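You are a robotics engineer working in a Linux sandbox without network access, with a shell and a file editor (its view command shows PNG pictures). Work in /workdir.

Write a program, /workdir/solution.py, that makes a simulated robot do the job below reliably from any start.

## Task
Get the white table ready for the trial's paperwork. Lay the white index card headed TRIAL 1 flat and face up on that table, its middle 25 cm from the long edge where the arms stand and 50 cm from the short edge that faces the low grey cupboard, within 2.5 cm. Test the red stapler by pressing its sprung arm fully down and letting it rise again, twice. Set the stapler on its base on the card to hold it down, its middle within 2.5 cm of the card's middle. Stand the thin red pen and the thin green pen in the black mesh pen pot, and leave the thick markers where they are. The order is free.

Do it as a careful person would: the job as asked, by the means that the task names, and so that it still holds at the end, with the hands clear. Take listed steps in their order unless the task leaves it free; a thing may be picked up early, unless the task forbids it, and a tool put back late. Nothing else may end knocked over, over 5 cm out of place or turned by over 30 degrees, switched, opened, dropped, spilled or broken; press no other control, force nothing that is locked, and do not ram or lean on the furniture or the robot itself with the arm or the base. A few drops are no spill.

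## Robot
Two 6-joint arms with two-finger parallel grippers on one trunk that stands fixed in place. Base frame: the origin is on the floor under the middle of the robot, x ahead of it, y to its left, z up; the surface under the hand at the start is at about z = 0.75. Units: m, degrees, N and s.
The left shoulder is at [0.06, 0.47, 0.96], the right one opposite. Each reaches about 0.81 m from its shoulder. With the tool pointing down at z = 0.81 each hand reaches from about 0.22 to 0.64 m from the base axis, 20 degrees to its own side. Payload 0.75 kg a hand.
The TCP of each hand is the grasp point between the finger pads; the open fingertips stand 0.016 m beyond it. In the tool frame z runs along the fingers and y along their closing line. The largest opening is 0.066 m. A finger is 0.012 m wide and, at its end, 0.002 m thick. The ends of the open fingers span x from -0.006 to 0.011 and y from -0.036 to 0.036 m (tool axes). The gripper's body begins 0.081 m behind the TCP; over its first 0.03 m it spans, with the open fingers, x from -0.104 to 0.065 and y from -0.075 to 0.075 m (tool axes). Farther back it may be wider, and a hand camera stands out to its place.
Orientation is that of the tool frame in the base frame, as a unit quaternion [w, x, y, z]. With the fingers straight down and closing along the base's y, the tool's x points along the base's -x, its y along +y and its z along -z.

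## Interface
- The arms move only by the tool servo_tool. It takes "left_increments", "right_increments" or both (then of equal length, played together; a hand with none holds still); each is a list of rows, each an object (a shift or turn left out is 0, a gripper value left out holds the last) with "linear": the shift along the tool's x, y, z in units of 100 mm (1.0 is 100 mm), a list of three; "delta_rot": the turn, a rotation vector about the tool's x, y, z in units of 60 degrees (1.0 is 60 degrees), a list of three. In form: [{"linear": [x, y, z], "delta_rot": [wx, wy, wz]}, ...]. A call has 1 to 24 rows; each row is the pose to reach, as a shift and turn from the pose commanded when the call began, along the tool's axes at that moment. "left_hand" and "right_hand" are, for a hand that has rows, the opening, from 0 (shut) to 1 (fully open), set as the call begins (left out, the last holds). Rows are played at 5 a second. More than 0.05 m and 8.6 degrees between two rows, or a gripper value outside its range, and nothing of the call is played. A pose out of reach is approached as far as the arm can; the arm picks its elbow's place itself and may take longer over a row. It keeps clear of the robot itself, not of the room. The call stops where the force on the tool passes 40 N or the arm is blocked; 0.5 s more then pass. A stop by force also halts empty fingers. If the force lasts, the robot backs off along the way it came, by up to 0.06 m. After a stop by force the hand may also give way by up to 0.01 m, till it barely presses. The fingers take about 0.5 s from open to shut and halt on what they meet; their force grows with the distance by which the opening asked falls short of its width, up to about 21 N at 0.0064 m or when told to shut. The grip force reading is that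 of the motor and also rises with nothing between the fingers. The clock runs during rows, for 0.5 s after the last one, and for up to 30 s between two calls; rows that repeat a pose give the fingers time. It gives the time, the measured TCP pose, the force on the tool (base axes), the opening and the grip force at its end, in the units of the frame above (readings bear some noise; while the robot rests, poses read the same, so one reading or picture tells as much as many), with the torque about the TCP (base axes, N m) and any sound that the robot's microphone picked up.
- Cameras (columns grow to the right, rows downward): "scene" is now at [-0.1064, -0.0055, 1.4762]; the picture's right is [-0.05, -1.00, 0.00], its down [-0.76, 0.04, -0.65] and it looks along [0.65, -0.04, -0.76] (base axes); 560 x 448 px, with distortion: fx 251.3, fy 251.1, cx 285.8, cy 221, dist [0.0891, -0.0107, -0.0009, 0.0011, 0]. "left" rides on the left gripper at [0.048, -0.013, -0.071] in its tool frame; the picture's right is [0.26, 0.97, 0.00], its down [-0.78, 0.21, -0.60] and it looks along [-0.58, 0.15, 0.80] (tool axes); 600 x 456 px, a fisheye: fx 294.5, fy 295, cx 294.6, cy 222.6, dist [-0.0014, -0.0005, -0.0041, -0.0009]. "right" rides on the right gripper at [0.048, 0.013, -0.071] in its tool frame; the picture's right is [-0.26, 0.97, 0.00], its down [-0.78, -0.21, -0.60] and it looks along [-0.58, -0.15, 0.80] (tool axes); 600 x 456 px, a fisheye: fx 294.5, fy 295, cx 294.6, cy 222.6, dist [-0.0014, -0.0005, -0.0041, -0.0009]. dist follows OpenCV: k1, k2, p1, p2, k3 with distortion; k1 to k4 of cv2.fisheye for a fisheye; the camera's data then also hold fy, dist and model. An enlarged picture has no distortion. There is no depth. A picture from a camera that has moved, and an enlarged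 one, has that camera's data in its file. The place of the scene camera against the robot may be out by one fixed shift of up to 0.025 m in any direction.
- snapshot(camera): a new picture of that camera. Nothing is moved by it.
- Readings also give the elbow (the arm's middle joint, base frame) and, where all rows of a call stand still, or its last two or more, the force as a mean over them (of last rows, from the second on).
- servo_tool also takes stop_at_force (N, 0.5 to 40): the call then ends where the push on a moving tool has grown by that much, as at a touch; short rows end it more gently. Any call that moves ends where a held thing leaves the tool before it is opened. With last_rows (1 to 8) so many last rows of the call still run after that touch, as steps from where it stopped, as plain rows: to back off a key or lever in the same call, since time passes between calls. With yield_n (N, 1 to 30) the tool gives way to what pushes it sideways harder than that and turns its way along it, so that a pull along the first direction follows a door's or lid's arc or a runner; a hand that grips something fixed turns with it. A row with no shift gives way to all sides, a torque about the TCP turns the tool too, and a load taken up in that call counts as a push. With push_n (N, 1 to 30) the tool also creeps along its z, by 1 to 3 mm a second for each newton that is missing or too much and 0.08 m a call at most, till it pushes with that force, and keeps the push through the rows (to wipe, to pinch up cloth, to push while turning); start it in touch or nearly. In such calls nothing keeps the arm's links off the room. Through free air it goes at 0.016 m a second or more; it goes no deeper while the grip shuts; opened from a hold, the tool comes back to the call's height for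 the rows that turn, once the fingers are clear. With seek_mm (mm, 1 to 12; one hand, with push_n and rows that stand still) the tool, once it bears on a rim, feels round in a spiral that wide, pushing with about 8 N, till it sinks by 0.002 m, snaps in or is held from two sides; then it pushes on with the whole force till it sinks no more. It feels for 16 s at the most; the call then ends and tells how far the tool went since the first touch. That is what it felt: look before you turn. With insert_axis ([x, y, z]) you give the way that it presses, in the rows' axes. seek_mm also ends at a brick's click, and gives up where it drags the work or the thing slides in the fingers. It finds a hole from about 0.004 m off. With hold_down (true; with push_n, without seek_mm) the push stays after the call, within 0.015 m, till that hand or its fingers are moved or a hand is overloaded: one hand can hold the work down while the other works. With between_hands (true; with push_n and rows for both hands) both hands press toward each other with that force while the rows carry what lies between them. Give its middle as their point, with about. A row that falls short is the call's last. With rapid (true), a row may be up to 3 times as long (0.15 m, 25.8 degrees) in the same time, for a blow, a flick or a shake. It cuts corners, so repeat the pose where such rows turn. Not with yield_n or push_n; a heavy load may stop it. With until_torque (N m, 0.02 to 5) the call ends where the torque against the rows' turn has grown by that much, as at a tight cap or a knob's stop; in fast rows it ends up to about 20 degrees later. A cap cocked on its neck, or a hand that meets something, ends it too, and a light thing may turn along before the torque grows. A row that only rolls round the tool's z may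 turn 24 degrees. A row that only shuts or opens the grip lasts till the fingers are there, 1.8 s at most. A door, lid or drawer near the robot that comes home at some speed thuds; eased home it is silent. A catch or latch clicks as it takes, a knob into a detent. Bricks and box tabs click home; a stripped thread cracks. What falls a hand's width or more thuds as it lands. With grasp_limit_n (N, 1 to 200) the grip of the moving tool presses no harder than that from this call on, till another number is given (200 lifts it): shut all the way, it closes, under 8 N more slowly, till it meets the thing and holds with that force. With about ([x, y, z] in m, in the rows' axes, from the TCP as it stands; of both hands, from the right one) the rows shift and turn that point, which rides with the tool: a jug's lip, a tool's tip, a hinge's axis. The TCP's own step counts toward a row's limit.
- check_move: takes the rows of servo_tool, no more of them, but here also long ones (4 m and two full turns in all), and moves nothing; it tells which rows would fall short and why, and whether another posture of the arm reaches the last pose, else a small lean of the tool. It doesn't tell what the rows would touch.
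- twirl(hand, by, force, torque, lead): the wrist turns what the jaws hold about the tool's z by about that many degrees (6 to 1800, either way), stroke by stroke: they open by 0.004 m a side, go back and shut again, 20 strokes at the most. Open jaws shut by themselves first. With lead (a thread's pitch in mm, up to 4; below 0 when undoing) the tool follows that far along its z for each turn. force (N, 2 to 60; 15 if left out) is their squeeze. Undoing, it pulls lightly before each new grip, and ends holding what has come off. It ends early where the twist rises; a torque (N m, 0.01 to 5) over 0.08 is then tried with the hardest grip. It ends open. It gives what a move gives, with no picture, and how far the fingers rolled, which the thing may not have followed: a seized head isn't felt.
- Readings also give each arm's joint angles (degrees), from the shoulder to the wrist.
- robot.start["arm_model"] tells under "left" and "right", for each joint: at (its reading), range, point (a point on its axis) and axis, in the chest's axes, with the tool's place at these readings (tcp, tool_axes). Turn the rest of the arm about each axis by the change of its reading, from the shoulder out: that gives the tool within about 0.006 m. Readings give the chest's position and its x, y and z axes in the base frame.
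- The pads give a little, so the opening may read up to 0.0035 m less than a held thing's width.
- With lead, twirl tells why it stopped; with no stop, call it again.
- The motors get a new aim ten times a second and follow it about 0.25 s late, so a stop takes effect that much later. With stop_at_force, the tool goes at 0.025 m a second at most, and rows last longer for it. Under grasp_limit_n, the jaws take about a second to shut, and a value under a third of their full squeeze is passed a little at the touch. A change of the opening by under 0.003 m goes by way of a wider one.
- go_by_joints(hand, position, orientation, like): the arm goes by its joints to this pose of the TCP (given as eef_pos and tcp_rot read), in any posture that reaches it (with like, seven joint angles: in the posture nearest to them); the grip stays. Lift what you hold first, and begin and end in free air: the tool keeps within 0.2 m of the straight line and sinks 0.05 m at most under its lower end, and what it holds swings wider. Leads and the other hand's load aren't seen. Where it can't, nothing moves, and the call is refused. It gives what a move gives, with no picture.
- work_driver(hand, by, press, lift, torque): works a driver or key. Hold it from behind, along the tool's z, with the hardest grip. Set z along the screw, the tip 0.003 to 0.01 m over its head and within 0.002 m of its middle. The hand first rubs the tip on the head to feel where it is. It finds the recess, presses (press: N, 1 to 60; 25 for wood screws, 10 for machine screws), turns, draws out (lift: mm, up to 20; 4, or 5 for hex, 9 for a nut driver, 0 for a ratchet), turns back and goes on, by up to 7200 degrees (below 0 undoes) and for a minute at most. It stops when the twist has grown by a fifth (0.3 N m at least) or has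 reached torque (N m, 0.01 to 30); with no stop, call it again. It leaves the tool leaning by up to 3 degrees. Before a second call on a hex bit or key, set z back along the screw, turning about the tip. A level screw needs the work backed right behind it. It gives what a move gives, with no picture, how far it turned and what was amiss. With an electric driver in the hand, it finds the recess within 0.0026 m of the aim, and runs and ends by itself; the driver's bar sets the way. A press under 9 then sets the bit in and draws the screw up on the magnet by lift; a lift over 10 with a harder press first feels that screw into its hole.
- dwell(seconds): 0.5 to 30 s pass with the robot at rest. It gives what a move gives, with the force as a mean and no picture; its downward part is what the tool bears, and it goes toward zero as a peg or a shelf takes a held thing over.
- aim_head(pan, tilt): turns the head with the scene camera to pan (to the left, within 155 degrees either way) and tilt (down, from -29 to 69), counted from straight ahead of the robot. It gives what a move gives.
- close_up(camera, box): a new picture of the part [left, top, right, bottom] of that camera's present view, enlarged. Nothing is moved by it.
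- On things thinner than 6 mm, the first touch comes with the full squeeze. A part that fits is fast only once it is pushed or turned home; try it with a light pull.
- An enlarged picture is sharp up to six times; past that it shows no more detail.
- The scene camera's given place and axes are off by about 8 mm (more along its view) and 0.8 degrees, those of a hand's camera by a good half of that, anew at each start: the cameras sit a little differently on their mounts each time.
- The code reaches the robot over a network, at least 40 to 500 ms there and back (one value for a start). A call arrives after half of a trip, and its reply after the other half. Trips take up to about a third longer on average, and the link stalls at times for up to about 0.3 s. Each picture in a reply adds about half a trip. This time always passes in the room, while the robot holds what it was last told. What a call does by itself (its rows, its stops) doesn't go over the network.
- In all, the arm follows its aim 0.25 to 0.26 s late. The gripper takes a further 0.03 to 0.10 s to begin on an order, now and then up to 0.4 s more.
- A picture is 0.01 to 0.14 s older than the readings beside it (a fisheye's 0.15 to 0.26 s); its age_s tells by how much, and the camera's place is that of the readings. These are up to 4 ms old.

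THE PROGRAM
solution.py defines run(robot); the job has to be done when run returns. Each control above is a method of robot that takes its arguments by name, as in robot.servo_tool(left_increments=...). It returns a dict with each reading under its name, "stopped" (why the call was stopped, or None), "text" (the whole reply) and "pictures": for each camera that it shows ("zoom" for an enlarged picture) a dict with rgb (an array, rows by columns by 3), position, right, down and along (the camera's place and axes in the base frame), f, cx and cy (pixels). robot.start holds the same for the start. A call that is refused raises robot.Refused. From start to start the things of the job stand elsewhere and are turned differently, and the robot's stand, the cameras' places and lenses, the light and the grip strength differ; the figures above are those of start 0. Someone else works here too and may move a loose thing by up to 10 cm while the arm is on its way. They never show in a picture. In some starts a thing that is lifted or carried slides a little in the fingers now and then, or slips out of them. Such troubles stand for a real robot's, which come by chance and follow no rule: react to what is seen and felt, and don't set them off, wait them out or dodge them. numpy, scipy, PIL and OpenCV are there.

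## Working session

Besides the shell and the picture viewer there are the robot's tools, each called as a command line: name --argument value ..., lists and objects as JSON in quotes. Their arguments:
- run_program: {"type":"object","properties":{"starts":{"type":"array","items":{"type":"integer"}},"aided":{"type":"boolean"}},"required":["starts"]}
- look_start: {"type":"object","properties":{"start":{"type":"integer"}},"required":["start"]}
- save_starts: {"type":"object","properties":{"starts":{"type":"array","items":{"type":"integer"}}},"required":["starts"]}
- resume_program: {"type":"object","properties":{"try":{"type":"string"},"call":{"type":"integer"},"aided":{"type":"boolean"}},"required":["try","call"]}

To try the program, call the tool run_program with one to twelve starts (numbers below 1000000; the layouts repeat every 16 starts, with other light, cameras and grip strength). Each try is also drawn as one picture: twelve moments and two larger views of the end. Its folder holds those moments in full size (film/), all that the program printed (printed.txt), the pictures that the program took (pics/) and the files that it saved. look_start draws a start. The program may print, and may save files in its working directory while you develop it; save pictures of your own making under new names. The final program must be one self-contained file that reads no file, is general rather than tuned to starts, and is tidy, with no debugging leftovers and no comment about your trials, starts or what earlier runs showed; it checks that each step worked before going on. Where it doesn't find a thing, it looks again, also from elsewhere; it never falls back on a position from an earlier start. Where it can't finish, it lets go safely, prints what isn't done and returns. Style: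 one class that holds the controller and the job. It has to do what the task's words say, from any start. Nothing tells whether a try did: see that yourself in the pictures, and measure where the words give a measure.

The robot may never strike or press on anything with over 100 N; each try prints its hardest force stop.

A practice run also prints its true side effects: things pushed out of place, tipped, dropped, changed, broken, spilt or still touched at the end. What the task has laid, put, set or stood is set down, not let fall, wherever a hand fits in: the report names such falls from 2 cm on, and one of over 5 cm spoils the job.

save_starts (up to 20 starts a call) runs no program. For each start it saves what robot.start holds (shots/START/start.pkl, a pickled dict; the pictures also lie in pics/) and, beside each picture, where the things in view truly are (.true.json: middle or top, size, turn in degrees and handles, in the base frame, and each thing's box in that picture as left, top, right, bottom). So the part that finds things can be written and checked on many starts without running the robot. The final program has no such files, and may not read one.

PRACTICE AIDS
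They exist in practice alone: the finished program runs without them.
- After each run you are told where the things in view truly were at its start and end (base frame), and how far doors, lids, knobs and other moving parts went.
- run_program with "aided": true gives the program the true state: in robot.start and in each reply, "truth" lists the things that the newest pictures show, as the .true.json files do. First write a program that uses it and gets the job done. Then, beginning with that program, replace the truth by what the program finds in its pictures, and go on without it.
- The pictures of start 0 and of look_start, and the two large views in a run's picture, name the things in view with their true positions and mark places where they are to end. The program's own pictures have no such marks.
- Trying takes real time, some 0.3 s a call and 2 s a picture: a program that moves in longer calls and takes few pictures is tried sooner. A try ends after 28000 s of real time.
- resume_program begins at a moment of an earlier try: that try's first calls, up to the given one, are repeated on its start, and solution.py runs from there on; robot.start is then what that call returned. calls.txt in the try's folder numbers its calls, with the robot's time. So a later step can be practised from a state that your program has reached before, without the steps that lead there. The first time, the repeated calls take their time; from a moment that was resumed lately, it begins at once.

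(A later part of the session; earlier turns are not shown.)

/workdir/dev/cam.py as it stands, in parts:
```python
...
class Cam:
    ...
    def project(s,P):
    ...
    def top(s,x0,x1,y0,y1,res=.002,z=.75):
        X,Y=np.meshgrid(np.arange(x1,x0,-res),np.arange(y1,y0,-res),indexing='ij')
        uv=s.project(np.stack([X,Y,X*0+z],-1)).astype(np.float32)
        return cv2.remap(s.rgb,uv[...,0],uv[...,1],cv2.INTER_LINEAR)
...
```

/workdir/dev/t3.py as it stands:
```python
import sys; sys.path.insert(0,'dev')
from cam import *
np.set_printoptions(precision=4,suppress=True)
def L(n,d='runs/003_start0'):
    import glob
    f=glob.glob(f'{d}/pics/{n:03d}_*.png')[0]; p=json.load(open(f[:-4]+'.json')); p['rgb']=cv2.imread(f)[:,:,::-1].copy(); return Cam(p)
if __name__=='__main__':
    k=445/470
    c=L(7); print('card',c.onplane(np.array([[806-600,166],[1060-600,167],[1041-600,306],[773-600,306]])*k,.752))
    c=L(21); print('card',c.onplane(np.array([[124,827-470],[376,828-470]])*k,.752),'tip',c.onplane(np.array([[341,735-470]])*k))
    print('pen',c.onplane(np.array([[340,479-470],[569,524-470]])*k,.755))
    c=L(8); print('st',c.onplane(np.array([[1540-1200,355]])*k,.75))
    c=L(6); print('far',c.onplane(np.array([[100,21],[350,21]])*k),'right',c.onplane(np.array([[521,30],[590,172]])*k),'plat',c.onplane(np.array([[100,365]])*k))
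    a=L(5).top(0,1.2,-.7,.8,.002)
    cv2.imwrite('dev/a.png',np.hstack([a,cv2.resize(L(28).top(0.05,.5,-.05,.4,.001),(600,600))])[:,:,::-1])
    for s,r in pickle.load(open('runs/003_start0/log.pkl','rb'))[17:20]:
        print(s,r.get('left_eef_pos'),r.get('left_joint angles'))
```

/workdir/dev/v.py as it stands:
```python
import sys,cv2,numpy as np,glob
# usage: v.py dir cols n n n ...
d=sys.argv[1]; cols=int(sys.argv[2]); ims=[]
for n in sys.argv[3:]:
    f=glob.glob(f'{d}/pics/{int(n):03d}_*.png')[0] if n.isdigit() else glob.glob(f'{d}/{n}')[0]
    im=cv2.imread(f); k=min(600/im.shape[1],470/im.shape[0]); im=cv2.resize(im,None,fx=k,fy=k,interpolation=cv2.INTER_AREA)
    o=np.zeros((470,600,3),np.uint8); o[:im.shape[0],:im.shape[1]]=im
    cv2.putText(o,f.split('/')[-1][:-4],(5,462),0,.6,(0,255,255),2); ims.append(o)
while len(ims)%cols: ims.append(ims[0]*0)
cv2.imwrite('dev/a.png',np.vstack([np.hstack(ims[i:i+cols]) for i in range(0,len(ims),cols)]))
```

run_program --starts '[0,1,2,3,4,5,8,9,10,11,12,13]' --aided true

```text
start 0: the program ran to its end; ended at 62 s after 50 calls; force stops 0; side effects: none; picture: runs/006_start0/film.png
truly, at the start (base frame, m): trial card middle [0.268, 0.23, 0.751], turned 90.0 degrees; work table top [0.43, 0.31, 0.75], turned 0.0 degrees; stapler arm middle [0.517, -0.121, 0.791], turned to -0.0 degrees (shut 0.0, open 9.0); stapler middle [0.516, -0.121, 0.766], turned 0.0 degrees; pen middle [0.523, 0.147, 0.755], turned -104.0 degrees; pen pot middle [0.412, 0.42, 0.799], turned 66.0 degrees; pen middle [0.286, -0.001, 0.755], turned -71.0 degrees
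truly, at the end (base frame, m): trial card middle [0.268, 0.23, 0.751], turned 90.0 degrees; work table top [0.43, 0.31, 0.75], turned 0.0 degrees; stapler arm middle [0.517, -0.121, 0.791], turned to -0.0 degrees (shut 0.0, open 9.0); stapler middle [0.516, -0.121, 0.766], turned 0.0 degrees; pen middle [0.523, 0.147, 0.755], turned -104.0 degrees; pen pot middle [0.412, 0.42, 0.799], turned 66.0 degrees; pen middle [0.286, -0.001, 0.755], turned -71.0 degrees; kitchen scale tare button middle [0.494, -0.425, 0.769], slid to -0.0 (shut 0.0, open 0.002)
truly, parts that move: stapler arm turns from 0 (shut) to 9 (open) degrees: -0 at the start, -0 to -0 on the way, -0 at the end; kitchen scale tare button slides from 0 (shut) to 2 (open) mm: -0 at the start, -0 to -0 on the way, -0 at the end

start 1: the program ran to its end; ended at 46 s after 50 calls; force stops 0; side effects: none; picture: runs/006_start1/film.png
truly, at the start (base frame, m): trial card middle [0.271, 0.349, 0.751], turned 90.0 degrees; work table top [0.48, 0.36, 0.75], turned 0.0 degrees; stapler arm middle [0.573, -0.077, 0.791], turned to -0.0 degrees (shut 0.0, open 9.0); stapler middle [0.572, -0.077, 0.766], turned 0.0 degrees; pen middle [0.61, 0.138, 0.755], turned 127.0 degrees; pen pot middle [0.612, 0.358, 0.799], turned 31.0 degrees; pen middle [0.32, 0.014, 0.755], turned 60.0 degrees
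truly, at the end (base frame, m): trial card middle [0.271, 0.349, 0.751], turned 90.0 degrees; work table top [0.48, 0.36, 0.75], turned 0.0 degrees; stapler arm middle [0.573, -0.077, 0.791], turned to -0.0 degrees (shut 0.0, open 9.0); stapler middle [0.572, -0.077, 0.766], turned 0.0 degrees; pen middle [0.61, 0.138, 0.755], turned 127.0 degrees; pen pot middle [0.612, 0.358, 0.799], turned 31.0 degrees; pen middle [0.32, 0.014, 0.755], turned 60.0 degrees
truly, parts that move: stapler arm turns from 0 (shut) to 9 (open) degrees: -0 at the start, -0 to -0 on the way, -0 at the end; kitchen scale tare button slides from 0 (shut) to 2 (open) mm: -0 at the start, -0 to -0 on the way, -0 at the end

start 2: the program ran to its end; ended at 53 s after 50 calls; force stops 0; side effects: none; picture: runs/006_start2/film.png
truly, at the start (base frame, m): trial card middle [0.3, 0.178, 0.751], turned 90.0 degrees; work table top [0.38, 0.31, 0.75], turned 0.0 degrees; stapler arm middle [0.53, -0.043, 0.791], turned to -0.0 degrees (shut 0.0, open 9.0); stapler middle [0.529, -0.043, 0.766], turned 0.0 degrees; pen middle [0.461, 0.202, 0.755], turned 26.0 degrees; pen pot middle [0.42, 0.368, 0.799], turned 148.0 degrees; pen middle [0.302, -0.235, 0.755], turned 56.0 degrees; block middle [0.543, 0.517, 0.802], turned 0.0 degrees; kitchen scale middle [0.53, -0.37, 0.759], turned -90.0 degrees
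truly, at the end (base frame, m): trial card middle [0.3, 0.178, 0.751], turned 90.0 degrees; work table top [0.38, 0.31, 0.75], turned 0.0 degrees; stapler arm middle [0.53, -0.043, 0.791], turned to -0.0 degrees (shut 0.0, open 9.0); stapler middle [0.529, -0.043, 0.766], turned 0.0 degrees; pen middle [0.461, 0.202, 0.755], turned 26.0 degrees; pen pot middle [0.42, 0.368, 0.799], turned 148.0 degrees; pen middle [0.302, -0.235, 0.755], turned 56.0 degrees; kitchen scale tare button middle [0.444, -0.425, 0.769], slid to -0.0 (shut 0.0, open 0.002); block middle [0.382, 0.69, 0.803], turned 1.0 degrees; block middle [0.543, 0.517, 0.802], turned 0.0 degrees
truly, parts that move: stapler arm turns from 0 (shut) to 9 (open) degrees: -0 at the start, -0 to -0 on the way, -0 at the end; kitchen scale tare button slides from 0 (shut) to 2 (open) mm: -0 at the start, -0 to -0 on the way, -0 at the end

start 3: the program ran to its end; ended at 58 s after 50 calls; force stops 0; side effects: none; picture: runs/006_start3/film.png
truly, at the start (base frame, m): trial card middle [0.28, 0.14, 0.751], turned 90.0 degrees; work table top [0.43, 0.31, 0.75], turned 0.0 degrees; stapler arm middle [0.503, -0.214, 0.791], turned to -0.0 degrees (shut 0.0, open 9.0); stapler middle [0.502, -0.214, 0.766], turned 0.0 degrees; pen middle [0.396, 0.205, 0.755], turned 128.0 degrees; pen pot middle [0.572, 0.154, 0.799], turned 61.0 degrees; pen middle [0.293, -0.284, 0.755], turned -128.0 degrees
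truly, at the end (base frame, m): trial card middle [0.28, 0.14, 0.751], turned 90.0 degrees; work table top [0.43, 0.31, 0.75], turned 0.0 degrees; stapler arm middle [0.503, -0.214, 0.791], turned to -0.0 degrees (shut 0.0, open 9.0); stapler middle [0.502, -0.214, 0.766], turned 0.0 degrees; pen middle [0.396, 0.205, 0.755], turned 128.0 degrees; pen pot middle [0.572, 0.154, 0.799], turned 61.0 degrees; pen middle [0.293, -0.284, 0.755], turned -128.0 degrees; block middle [0.432, 0.622, 0.803], turned 1.0 degrees; kitchen scale tare button middle [0.494, -0.425, 0.769], slid to -0.0 (shut 0.0, open 0.002)
truly, parts that move: stapler arm turns from 0 (shut) to 9 (open) degrees: -0 at the start, -0 to -0 on the way, -0 at the end; kitchen scale tare button slides from 0 (shut) to 2 (open) mm: -0 at the start, -0 to -0 on the way, -0 at the end

start 4: the program ran to its end; ended at 55 s after 50 calls; force stops 0; side effects: none; picture: runs/006_start4/film.png
truly, at the start (base frame, m): trial card middle [0.237, 0.07, 0.751], turned 90.0 degrees; work table top [0.43, 0.31, 0.75], turned 0.0 degrees; stapler arm middle [0.505, -0.095, 0.791], turned to -0.0 degrees (shut 0.0, open 9.0); stapler middle [0.504, -0.095, 0.766], turned 0.0 degrees; pen middle [0.526, 0.249, 0.755], turned -175.0 degrees; pen pot middle [0.56, 0.154, 0.799], turned -1.0 degrees; pen middle [0.357, -0.154, 0.755], turned 54.0 degrees; kitchen scale tare button middle [0.494, -0.425, 0.769], slid to -0.0 (shut 0.0, open 0.002); kitchen scale middle [0.58, -0.37, 0.759], turned -90.0 degrees
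truly, at the end (base frame, m): trial card middle [0.237, 0.07, 0.751], turned 90.0 degrees; work table top [0.43, 0.31, 0.75], turned 0.0 degrees; stapler arm middle [0.505, -0.095, 0.791], turned to -0.0 degrees (shut 0.0, open 9.0); stapler middle [0.504, -0.095, 0.766], turned 0.0 degrees; pen middle [0.526, 0.249, 0.755], turned -175.0 degrees; pen pot middle [0.56, 0.154, 0.799], turned -1.0 degrees; pen middle [0.357, -0.154, 0.755], turned 54.0 degrees; block middle [0.432, 0.627, 0.803], turned 1.0 degrees; kitchen scale tare button middle [0.494, -0.425, 0.769], slid to -0.0 (shut 0.0, open 0.002)
truly, parts that move: stapler arm turns from 0 (shut) to 9 (open) degrees: -0 at the start, -0 to -0 on the way, -0 at the end; kitchen scale tare button slides from 0 (shut) to 2 (open) mm: -0 at the start, -0 to -0 on the way, -0 at the end

start 5: the program ran to its end; ended at 51 s after 50 calls; force stops 0; side effects: none; picture: runs/006_start5/film.png
truly, at the start (base frame, m): trial card middle [0.334, 0.101, 0.751], turned 90.0 degrees; work table top [0.43, 0.31, 0.75], turned 0.0 degrees; stapler arm middle [0.631, -0.137, 0.791], turned to -0.0 degrees (shut 0.0, open 9.0); stapler middle [0.63, -0.137, 0.766], turned 0.0 degrees; pen middle [0.616, 0.185, 0.755], turned 156.0 degrees; pen pot middle [0.619, 0.292, 0.799], turned 134.0 degrees; pen middle [0.233, -0.117, 0.755], turned 79.0 degrees
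truly, at the end (base frame, m): trial card middle [0.334, 0.101, 0.751], turned 90.0 degrees; work table top [0.43, 0.31, 0.75], turned 0.0 degrees; stapler arm middle [0.631, -0.137, 0.791], turned to -0.0 degrees (shut 0.0, open 9.0); stapler middle [0.63, -0.137, 0.766], turned 0.0 degrees; pen middle [0.616, 0.185, 0.755], turned 156.0 degrees; pen pot middle [0.619, 0.292, 0.799], turned 134.0 degrees; pen middle [0.233, -0.117, 0.755], turned 79.0 degrees; block middle [0.432, 0.609, 0.803], turned 1.0 degrees; kitchen scale tare button middle [0.494, -0.425, 0.769], slid to -0.0 (shut 0.0, open 0.002)
truly, parts that move: stapler arm turns from 0 (shut) to 9 (open) degrees: -0 at the start, -0 to -0 on the way, -0 at the end; kitchen scale tare button slides from 0 (shut) to 2 (open) mm: -0 at the start, -0 to -0 on the way, -0 at the end

start 8: the program ran to its end; ended at 66 s after 50 calls; force stops 0; side effects: none; picture: runs/006_start8/film.png
truly, at the start (base frame, m): trial card middle [0.372, 0.067, 0.751], turned 90.0 degrees; work table top [0.38, 0.31, 0.75], turned 0.0 degrees; stapler arm middle [0.52, -0.216, 0.791], turned to -0.0 degrees (shut 0.0, open 9.0); stapler middle [0.519, -0.216, 0.766], turned 0.0 degrees; pen middle [0.549, 0.09, 0.755], turned -84.0 degrees; pen pot middle [0.466, 0.242, 0.799], turned -3.0 degrees; pen middle [0.37, -0.148, 0.755], turned -104.0 degrees; block middle [0.543, 0.391, 0.802], turned 0.0 degrees
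truly, at the end (base frame, m): trial card middle [0.372, 0.067, 0.751], turned 90.0 degrees; work table top [0.38, 0.31, 0.75], turned 0.0 degrees; stapler arm middle [0.52, -0.216, 0.791], turned to -0.0 degrees (shut 0.0, open 9.0); stapler middle [0.519, -0.216, 0.766], turned 0.0 degrees; pen middle [0.549, 0.09, 0.755], turned -84.0 degrees; pen pot middle [0.466, 0.242, 0.799], turned -3.0 degrees; pen middle [0.37, -0.148, 0.755], turned -104.0 degrees; block middle [0.382, 0.563, 0.803], turned 1.0 degrees; kitchen scale tare button middle [0.444, -0.425, 0.769], slid to -0.0 (shut 0.0, open 0.002); block middle [0.38, 0.719, 0.804], turned 3.0 degrees
truly, parts that move: stapler arm turns from 0 (shut) to 9 (open) degrees: -0 at the start, -0 to -0 on the way, -0 at the end; kitchen scale tare button slides from 0 (shut) to 2 (open) mm: -0 at the start, -0 to -0 on the way, -0 at the end

start 9: the program ran to its end; ended at 47 s after 50 calls; force stops 0; side effects: none; picture: runs/006_start9/film.png
truly, at the start (base frame, m): trial card middle [0.383, 0.019, 0.751], turned 90.0 degrees; work table top [0.48, 0.36, 0.75], turned 0.0 degrees; stapler arm middle [0.544, -0.079, 0.791], turned to -0.0 degrees (shut 0.0, open 9.0); stapler middle [0.543, -0.079, 0.766], turned 0.0 degrees; pen middle [0.433, 0.192, 0.755], turned 21.0 degrees; pen pot middle [0.614, 0.314, 0.799], turned 65.0 degrees; pen middle [0.27, -0.131, 0.755], turned -74.0 degrees; kitchen scale tare button middle [0.544, -0.375, 0.769], slid to -0.0 (shut 0.0, open 0.002)
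truly, at the end (base frame, m): trial card middle [0.383, 0.019, 0.751], turned 90.0 degrees; work table top [0.48, 0.36, 0.75], turned 0.0 degrees; stapler arm middle [0.544, -0.079, 0.791], turned to -0.0 degrees (shut 0.0, open 9.0); stapler middle [0.543, -0.079, 0.766], turned 0.0 degrees; pen middle [0.433, 0.192, 0.755], turned 21.0 degrees; pen pot middle [0.614, 0.314, 0.799], turned 65.0 degrees; pen middle [0.27, -0.131, 0.755], turned -74.0 degrees
truly, parts that move: stapler arm turns from 0 (shut) to 9 (open) degrees: -0 at the start, -0 to -0 on the way, -0 at the end; kitchen scale tare button slides from 0 (shut) to 2 (open) mm: -0 at the start, -0 to -0 on the way, -0 at the end

start 10: the program ran to its end; ended at 63 s after 50 calls; force stops 0; side effects: none; picture: runs/006_start10/film.png
truly, at the start (base frame, m): trial card middle [0.215, 0.154, 0.751], turned 90.0 degrees; work table top [0.43, 0.26, 0.75], turned 0.0 degrees; stapler arm middle [0.421, -0.179, 0.791], turned to -0.0 degrees (shut 0.0, open 9.0); stapler middle [0.42, -0.179, 0.766], turned 0.0 degrees; pen middle [0.351, 0.143, 0.755], turned 149.0 degrees; pen pot middle [0.548, 0.244, 0.799], turned 77.0 degrees; pen middle [0.292, -0.289, 0.755], turned 128.0 degrees
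truly, at the end (base frame, m): trial card middle [0.215, 0.154, 0.751], turned 90.0 degrees; work table top [0.43, 0.26, 0.75], turned 0.0 degrees; stapler arm middle [0.421, -0.179, 0.791], turned to -0.0 degrees (shut 0.0, open 9.0); stapler middle [0.42, -0.179, 0.766], turned 0.0 degrees; pen middle [0.351, 0.143, 0.755], turned 149.0 degrees; pen pot middle [0.548, 0.244, 0.799], turned 77.0 degrees; pen middle [0.292, -0.289, 0.755], turned 128.0 degrees; block middle [0.398, 0.607, 0.803], turned 1.0 degrees; kitchen scale tare button middle [0.494, -0.475, 0.769], slid to -0.0 (shut 0.0, open 0.002)
truly, parts that move: stapler arm turns from 0 (shut) to 9 (open) degrees: -0 at the start, -0 to -0 on the way, -0 at the end; kitchen scale tare button slides from 0 (shut) to 2 (open) mm: -0 at the start, -0 to -0 on the way, -0 at the end

start 11: the program ran to its end; ended at 48 s after 50 calls; force stops 0; side effects: none; picture: runs/006_start11/film.png
truly, at the start (base frame, m): trial card middle [0.212, 0.135, 0.751], turned 90.0 degrees; work table top [0.43, 0.31, 0.75], turned 0.0 degrees; stapler arm middle [0.589, -0.173, 0.791], turned to -0.0 degrees (shut 0.0, open 9.0); stapler middle [0.588, -0.173, 0.766], turned 0.0 degrees; pen middle [0.508, 0.167, 0.755], turned 162.0 degrees; pen pot middle [0.579, 0.288, 0.799], turned -70.0 degrees; pen middle [0.275, -0.316, 0.755], turned 170.0 degrees
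truly, at the end (base frame, m): trial card middle [0.212, 0.135, 0.751], turned 90.0 degrees; work table top [0.43, 0.31, 0.75], turned 0.0 degrees; stapler arm middle [0.589, -0.173, 0.791], turned to -0.0 degrees (shut 0.0, open 9.0); stapler middle [0.588, -0.173, 0.766], turned 0.0 degrees; pen middle [0.508, 0.167, 0.755], turned 162.0 degrees; pen pot middle [0.579, 0.288, 0.799], turned -70.0 degrees; pen middle [0.275, -0.316, 0.755], turned 170.0 degrees; block middle [0.432, 0.596, 0.803], turned 1.0 degrees; kitchen scale tare button middle [0.494, -0.425, 0.769], slid to -0.0 (shut 0.0, open 0.002)
truly, parts that move: stapler arm turns from 0 (shut) to 9 (open) degrees: -0 at the start, -0 to -0 on the way, -0 at the end; kitchen scale tare button slides from 0 (shut) to 2 (open) mm: -0 at the start, -0 to -0 on the way, -0 at the end

start 12: the program ran to its end; ended at 51 s after 50 calls; force stops 0; side effects: none; picture: runs/006_start12/film.png
truly, at the start (base frame, m): trial card middle [0.248, 0.136, 0.751], turned 90.0 degrees; work table top [0.48, 0.31, 0.75], turned 0.0 degrees; stapler arm middle [0.492, -0.197, 0.791], turned to -0.0 degrees (shut 0.0, open 9.0); stapler middle [0.491, -0.197, 0.766], turned 0.0 degrees; pen middle [0.591, 0.176, 0.755], turned -151.0 degrees; pen pot middle [0.523, 0.454, 0.799], turned -20.0 degrees; pen middle [0.355, -0.197, 0.755], turned 81.0 degrees
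truly, at the end (base frame, m): trial card middle [0.248, 0.136, 0.751], turned 90.0 degrees; work table top [0.48, 0.31, 0.75], turned 0.0 degrees; stapler arm middle [0.492, -0.197, 0.791], turned to -0.0 degrees (shut 0.0, open 9.0); stapler middle [0.491, -0.197, 0.766], turned 0.0 degrees; pen middle [0.591, 0.176, 0.755], turned -151.0 degrees; pen pot middle [0.523, 0.454, 0.799], turned -20.0 degrees; pen middle [0.355, -0.197, 0.755], turned 81.0 degrees
truly, parts that move: stapler arm turns from 0 (shut) to 9 (open) degrees: -0 at the start, -0 to -0 on the way, -0 at the end; kitchen scale tare button slides from 0 (shut) to 2 (open) mm: -0 at the start, -0 to -0 on the way, -0 at the end

start 13: the program ran to its end; ended at 51 s after 50 calls; force stops 0; side effects: none; picture: runs/006_start13/film.png
truly, at the start (base frame, m): trial card middle [0.35, 0.075, 0.751], turned 90.0 degrees; work table top [0.43, 0.26, 0.75], turned 0.0 degrees; stapler arm middle [0.492, -0.156, 0.791], turned to -0.0 degrees (shut 0.0, open 9.0); stapler middle [0.491, -0.156, 0.766], turned 0.0 degrees; pen middle [0.53, -0.047, 0.755], turned -99.0 degrees; pen pot middle [0.601, 0.156, 0.799], turned 56.0 degrees; pen middle [0.33, -0.238, 0.755], turned 41.0 degrees; block middle [0.593, 0.405, 0.802], turned 0.0 degrees
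truly, at the end (base frame, m): trial card middle [0.35, 0.075, 0.751], turned 90.0 degrees; work table top [0.43, 0.26, 0.75], turned 0.0 degrees; stapler arm middle [0.492, -0.156, 0.791], turned to -0.0 degrees (shut 0.0, open 9.0); stapler middle [0.491, -0.156, 0.766], turned 0.0 degrees; pen middle [0.53, -0.047, 0.755], turned -99.0 degrees; pen pot middle [0.601, 0.156, 0.799], turned 56.0 degrees; pen middle [0.33, -0.238, 0.755], turned 41.0 degrees; block middle [0.432, 0.578, 0.803], turned 1.0 degrees; kitchen scale tare button middle [0.494, -0.475, 0.769], slid to -0.0 (shut 0.0, open 0.002)
truly, parts that move: stapler arm turns from 0 (shut) to 9 (open) degrees: -0 at the start, -0 to -0 on the way, -0 at the end; kitchen scale tare button slides from 0 (shut) to 2 (open) mm: -0 at the start, -0 to -0 on the way, -0 at the end
```

```bash
cd /workdir; grep -v ' go \| left cmd\| right cmd' runs/006_start10/out.txt | cut -c1-150| head -7; ls runs/006_start10/pics/*.png | xargs -n1 basename | tr '\n' ' '; python3 dev/v.py runs 3 006_start10/pics/005*png 006_start10/pics/010*png 006_start10/pics/012*png 006_start10/pics/017*png 006_start10/pics/020*png 006_start9/pics/012*png
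```

```text
edge [215.0614 162.2892] [415.4103 371.8264] 2.17 times; it has an f, cx and cy of its own (445, 560, 3)
table [180.1542 104.157 ] [513.2901 293.4689] 1.75 times; it has an f, cx and cy of its own (445, 560, 3)
tile [297.7099 163.2806] [467.7762 295.8335] 3.38 times; it has an f, cx and cy of its own (445, 560, 3)
tile [186.4797 164.1454] [349.2185 294.1167] 3.44 times; it has an f, cx and cy of its own (445, 560, 3)
tile [ 57.0592 162.9491] [249.5835 297.0344] 3.09 times; it has an f, cx and cy of its own (445, 560, 3)
tipleft [ 89.3578 203.3027] [220.7116 286.7404] 4.51 times; it has an f, cx and cy of its own (445, 560, 3)
tipleft [132.8545 166.9841] [238.16   229.2598] 5.50 times; it has an f, cx and cy of its own (445, 560, 3)
000_left.png 000_right.png 000_scene.png 003_scene.png 004_zoom.png 009_scene.png 010_zoom.png 011_zoom.png 012_zoom.png 013_zoom.png 018_zoom.png 021_zoom.png 025_zoom.png 029_zoom.png 033_zoom.png 035_left.png 041_zoom.png 045_zoom.png 049_zoom.png 052_zoom.png 056_zoom.png 058_right.png Traceback (most recent call last):
  File "/workdir/dev/v.py", line 5, in <module>
    f=glob.glob(f'{d}/pics/{int(n):03d}_*.png')[0] if n.isdigit() else glob.glob(f'{d}/{n}')[0]
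                                                                       ~~~~~~~~~~~~~~~~~~~~~^^^
IndexError: list index out of range
```

View /workdir/dev/a.png

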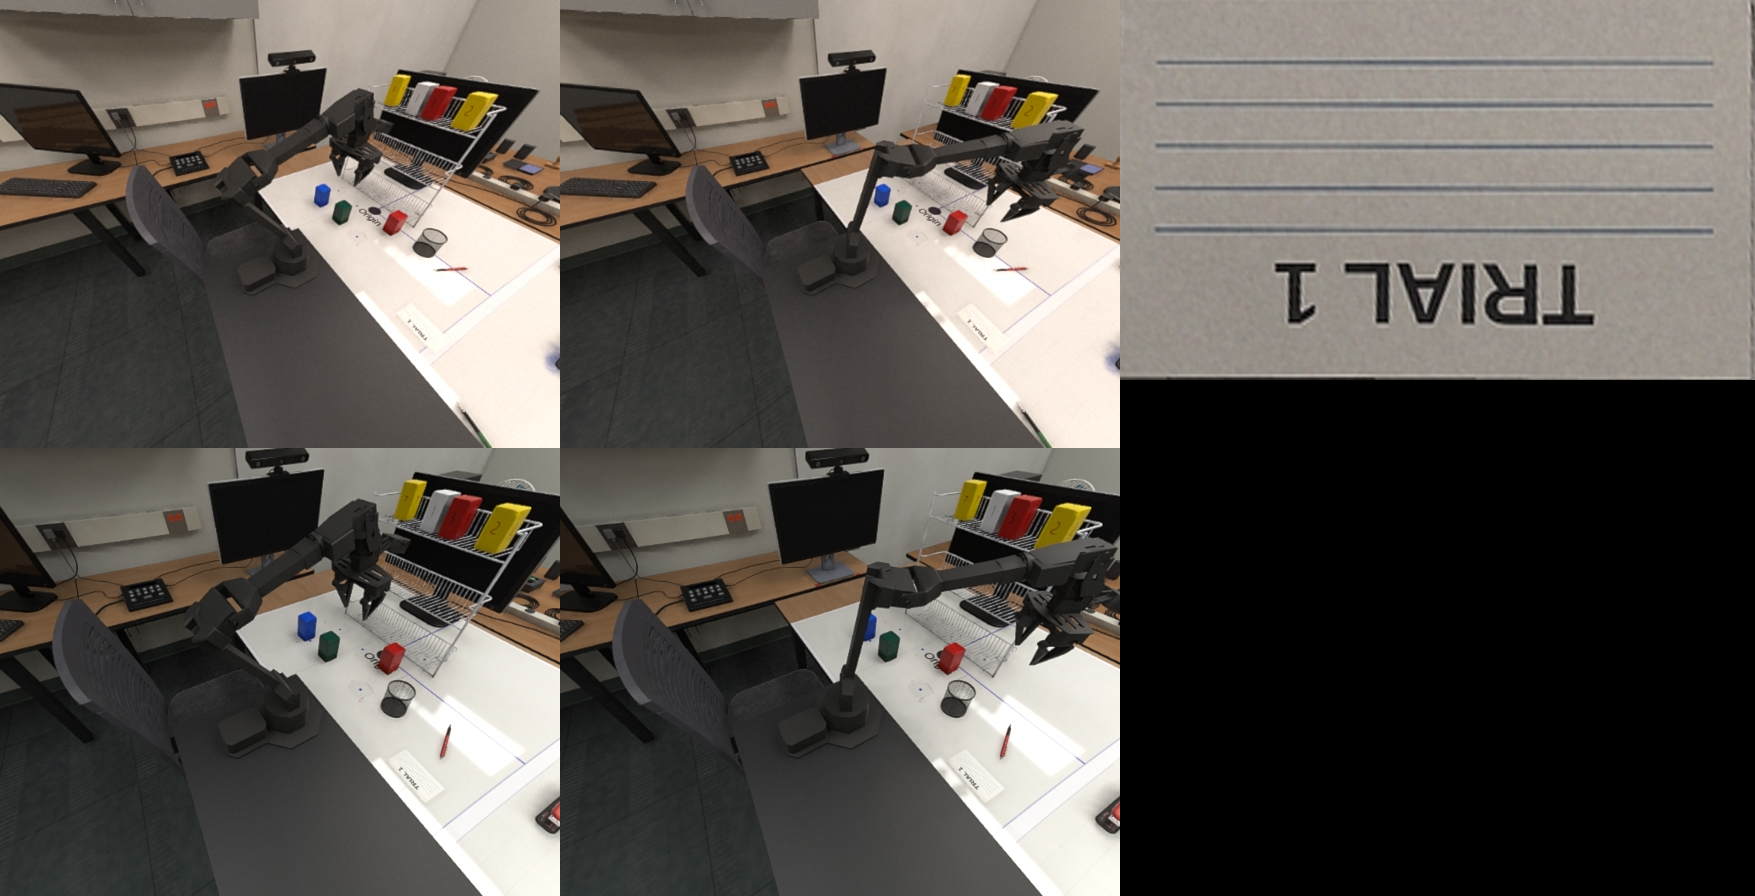

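```bash
cd /workdir; python3 dev/v.py runs 3 006_start10/pics/004*png 006_start10/pics/010*png 006_start10/pics/012*png 006_start10/pics/018*png 006_start10/pics/021*png 006_start9/pics/012*png
```

```text
(no output)
```

View /workdir/dev/a.png

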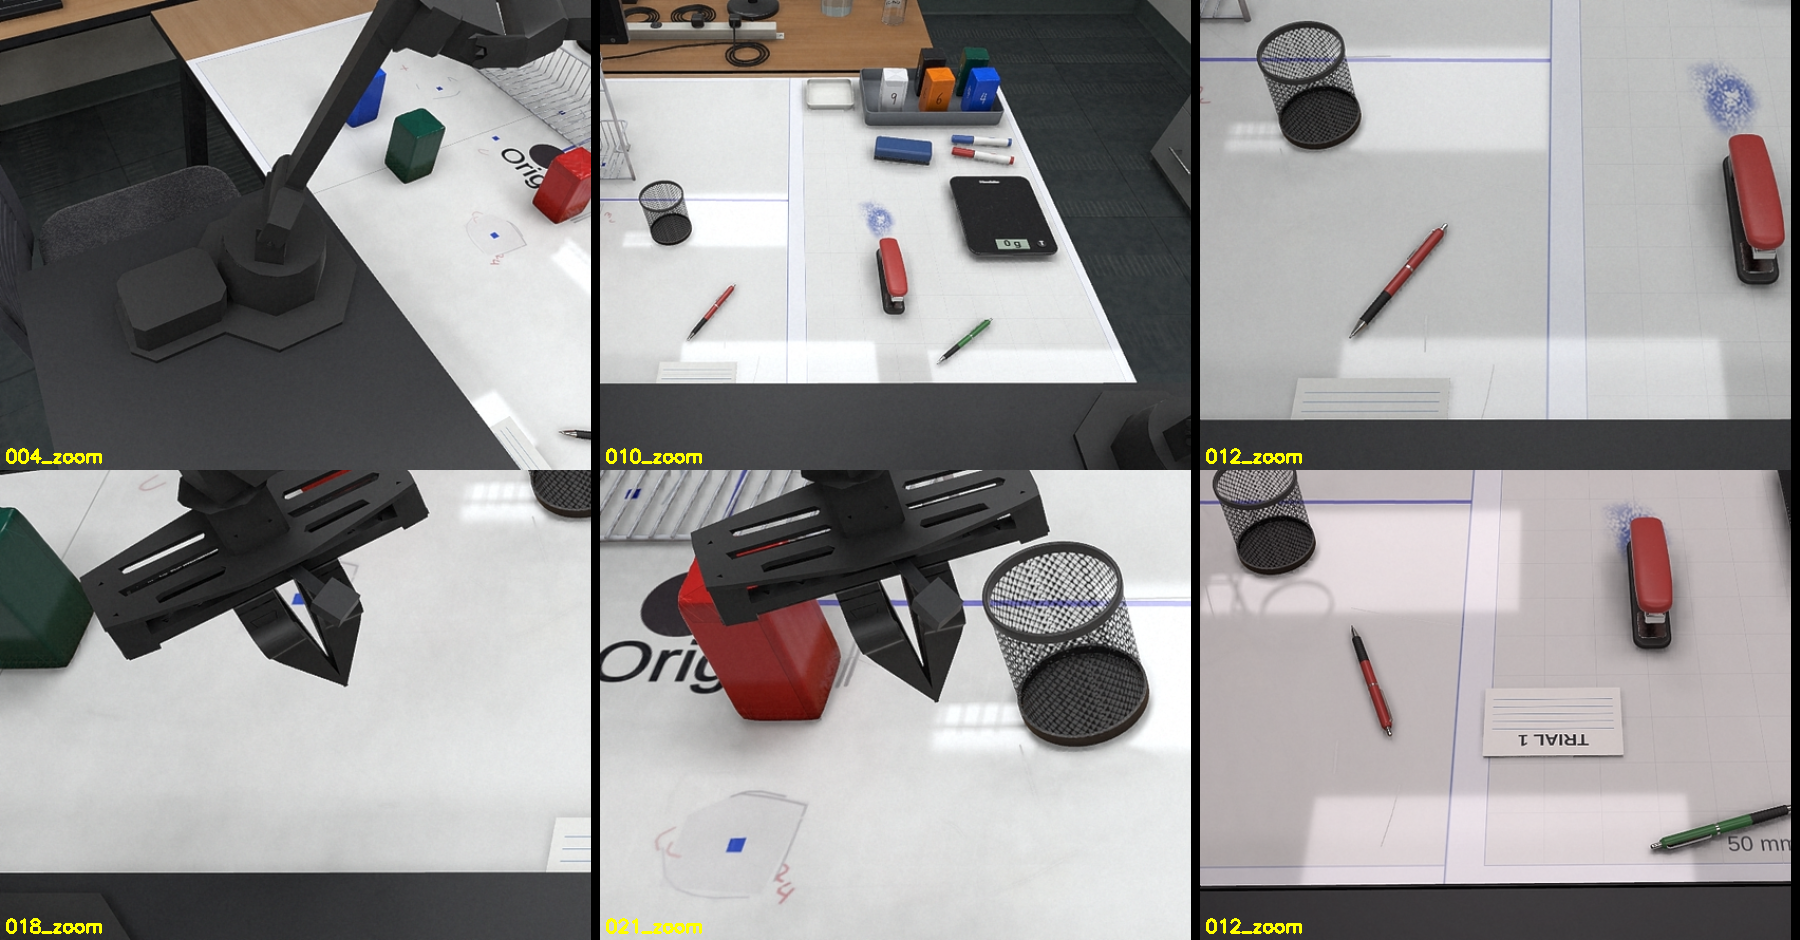

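```bash
cd /workdir; cat > dev/t6.py <<'E'
import sys; sys.path.insert(0,'dev')
from t3 import *
from base import *
log=pickle.load(open('runs/006_start2/log.pkl','rb'))
i=[k for k,(n,r) in enumerate(log) if n=='snapshot:fingers'][0]
C=Cam(log[i][1]['pictures']['left']); m=log[i-1][1]
p=np.array(m['left_eef_pos']);R=Rot.from_quat(m['left_tcp_rot'],scalar_first=True).as_matrix()
Z,X=np.meshgrid(np.arange(-.07,.03,.0002),np.arange(-.04,.04,.0002),indexing='ij')
ims=[]
for y in(.033,-.033):
    uv=C.project(np.stack([X,X*0+y,Z],-1)@R.T+p).astype(np.float32)
    a=cv2.remap(C.rgb,uv[...,0],uv[...,1],cv2.INTER_LINEAR); a=(255*(a/255.)**.45).astype(np.uint8)
    a[::50,::2]=[255,0,0]; a[::2,::50]=[255,0,0]; a[350]=[0,255,0]; a[:,200]=[0,255,0]; ims.append(a)
c=L(21); a=c.top(.5,.6,.04,.22,.0002,.755)[:500,:900]
ims.append(a)
cv2.imwrite('dev/a.png',np.hstack([i[:500] for i in ims])[:,:,::-1])
E
python3 dev/t6.py
```

```text
(no output)
```

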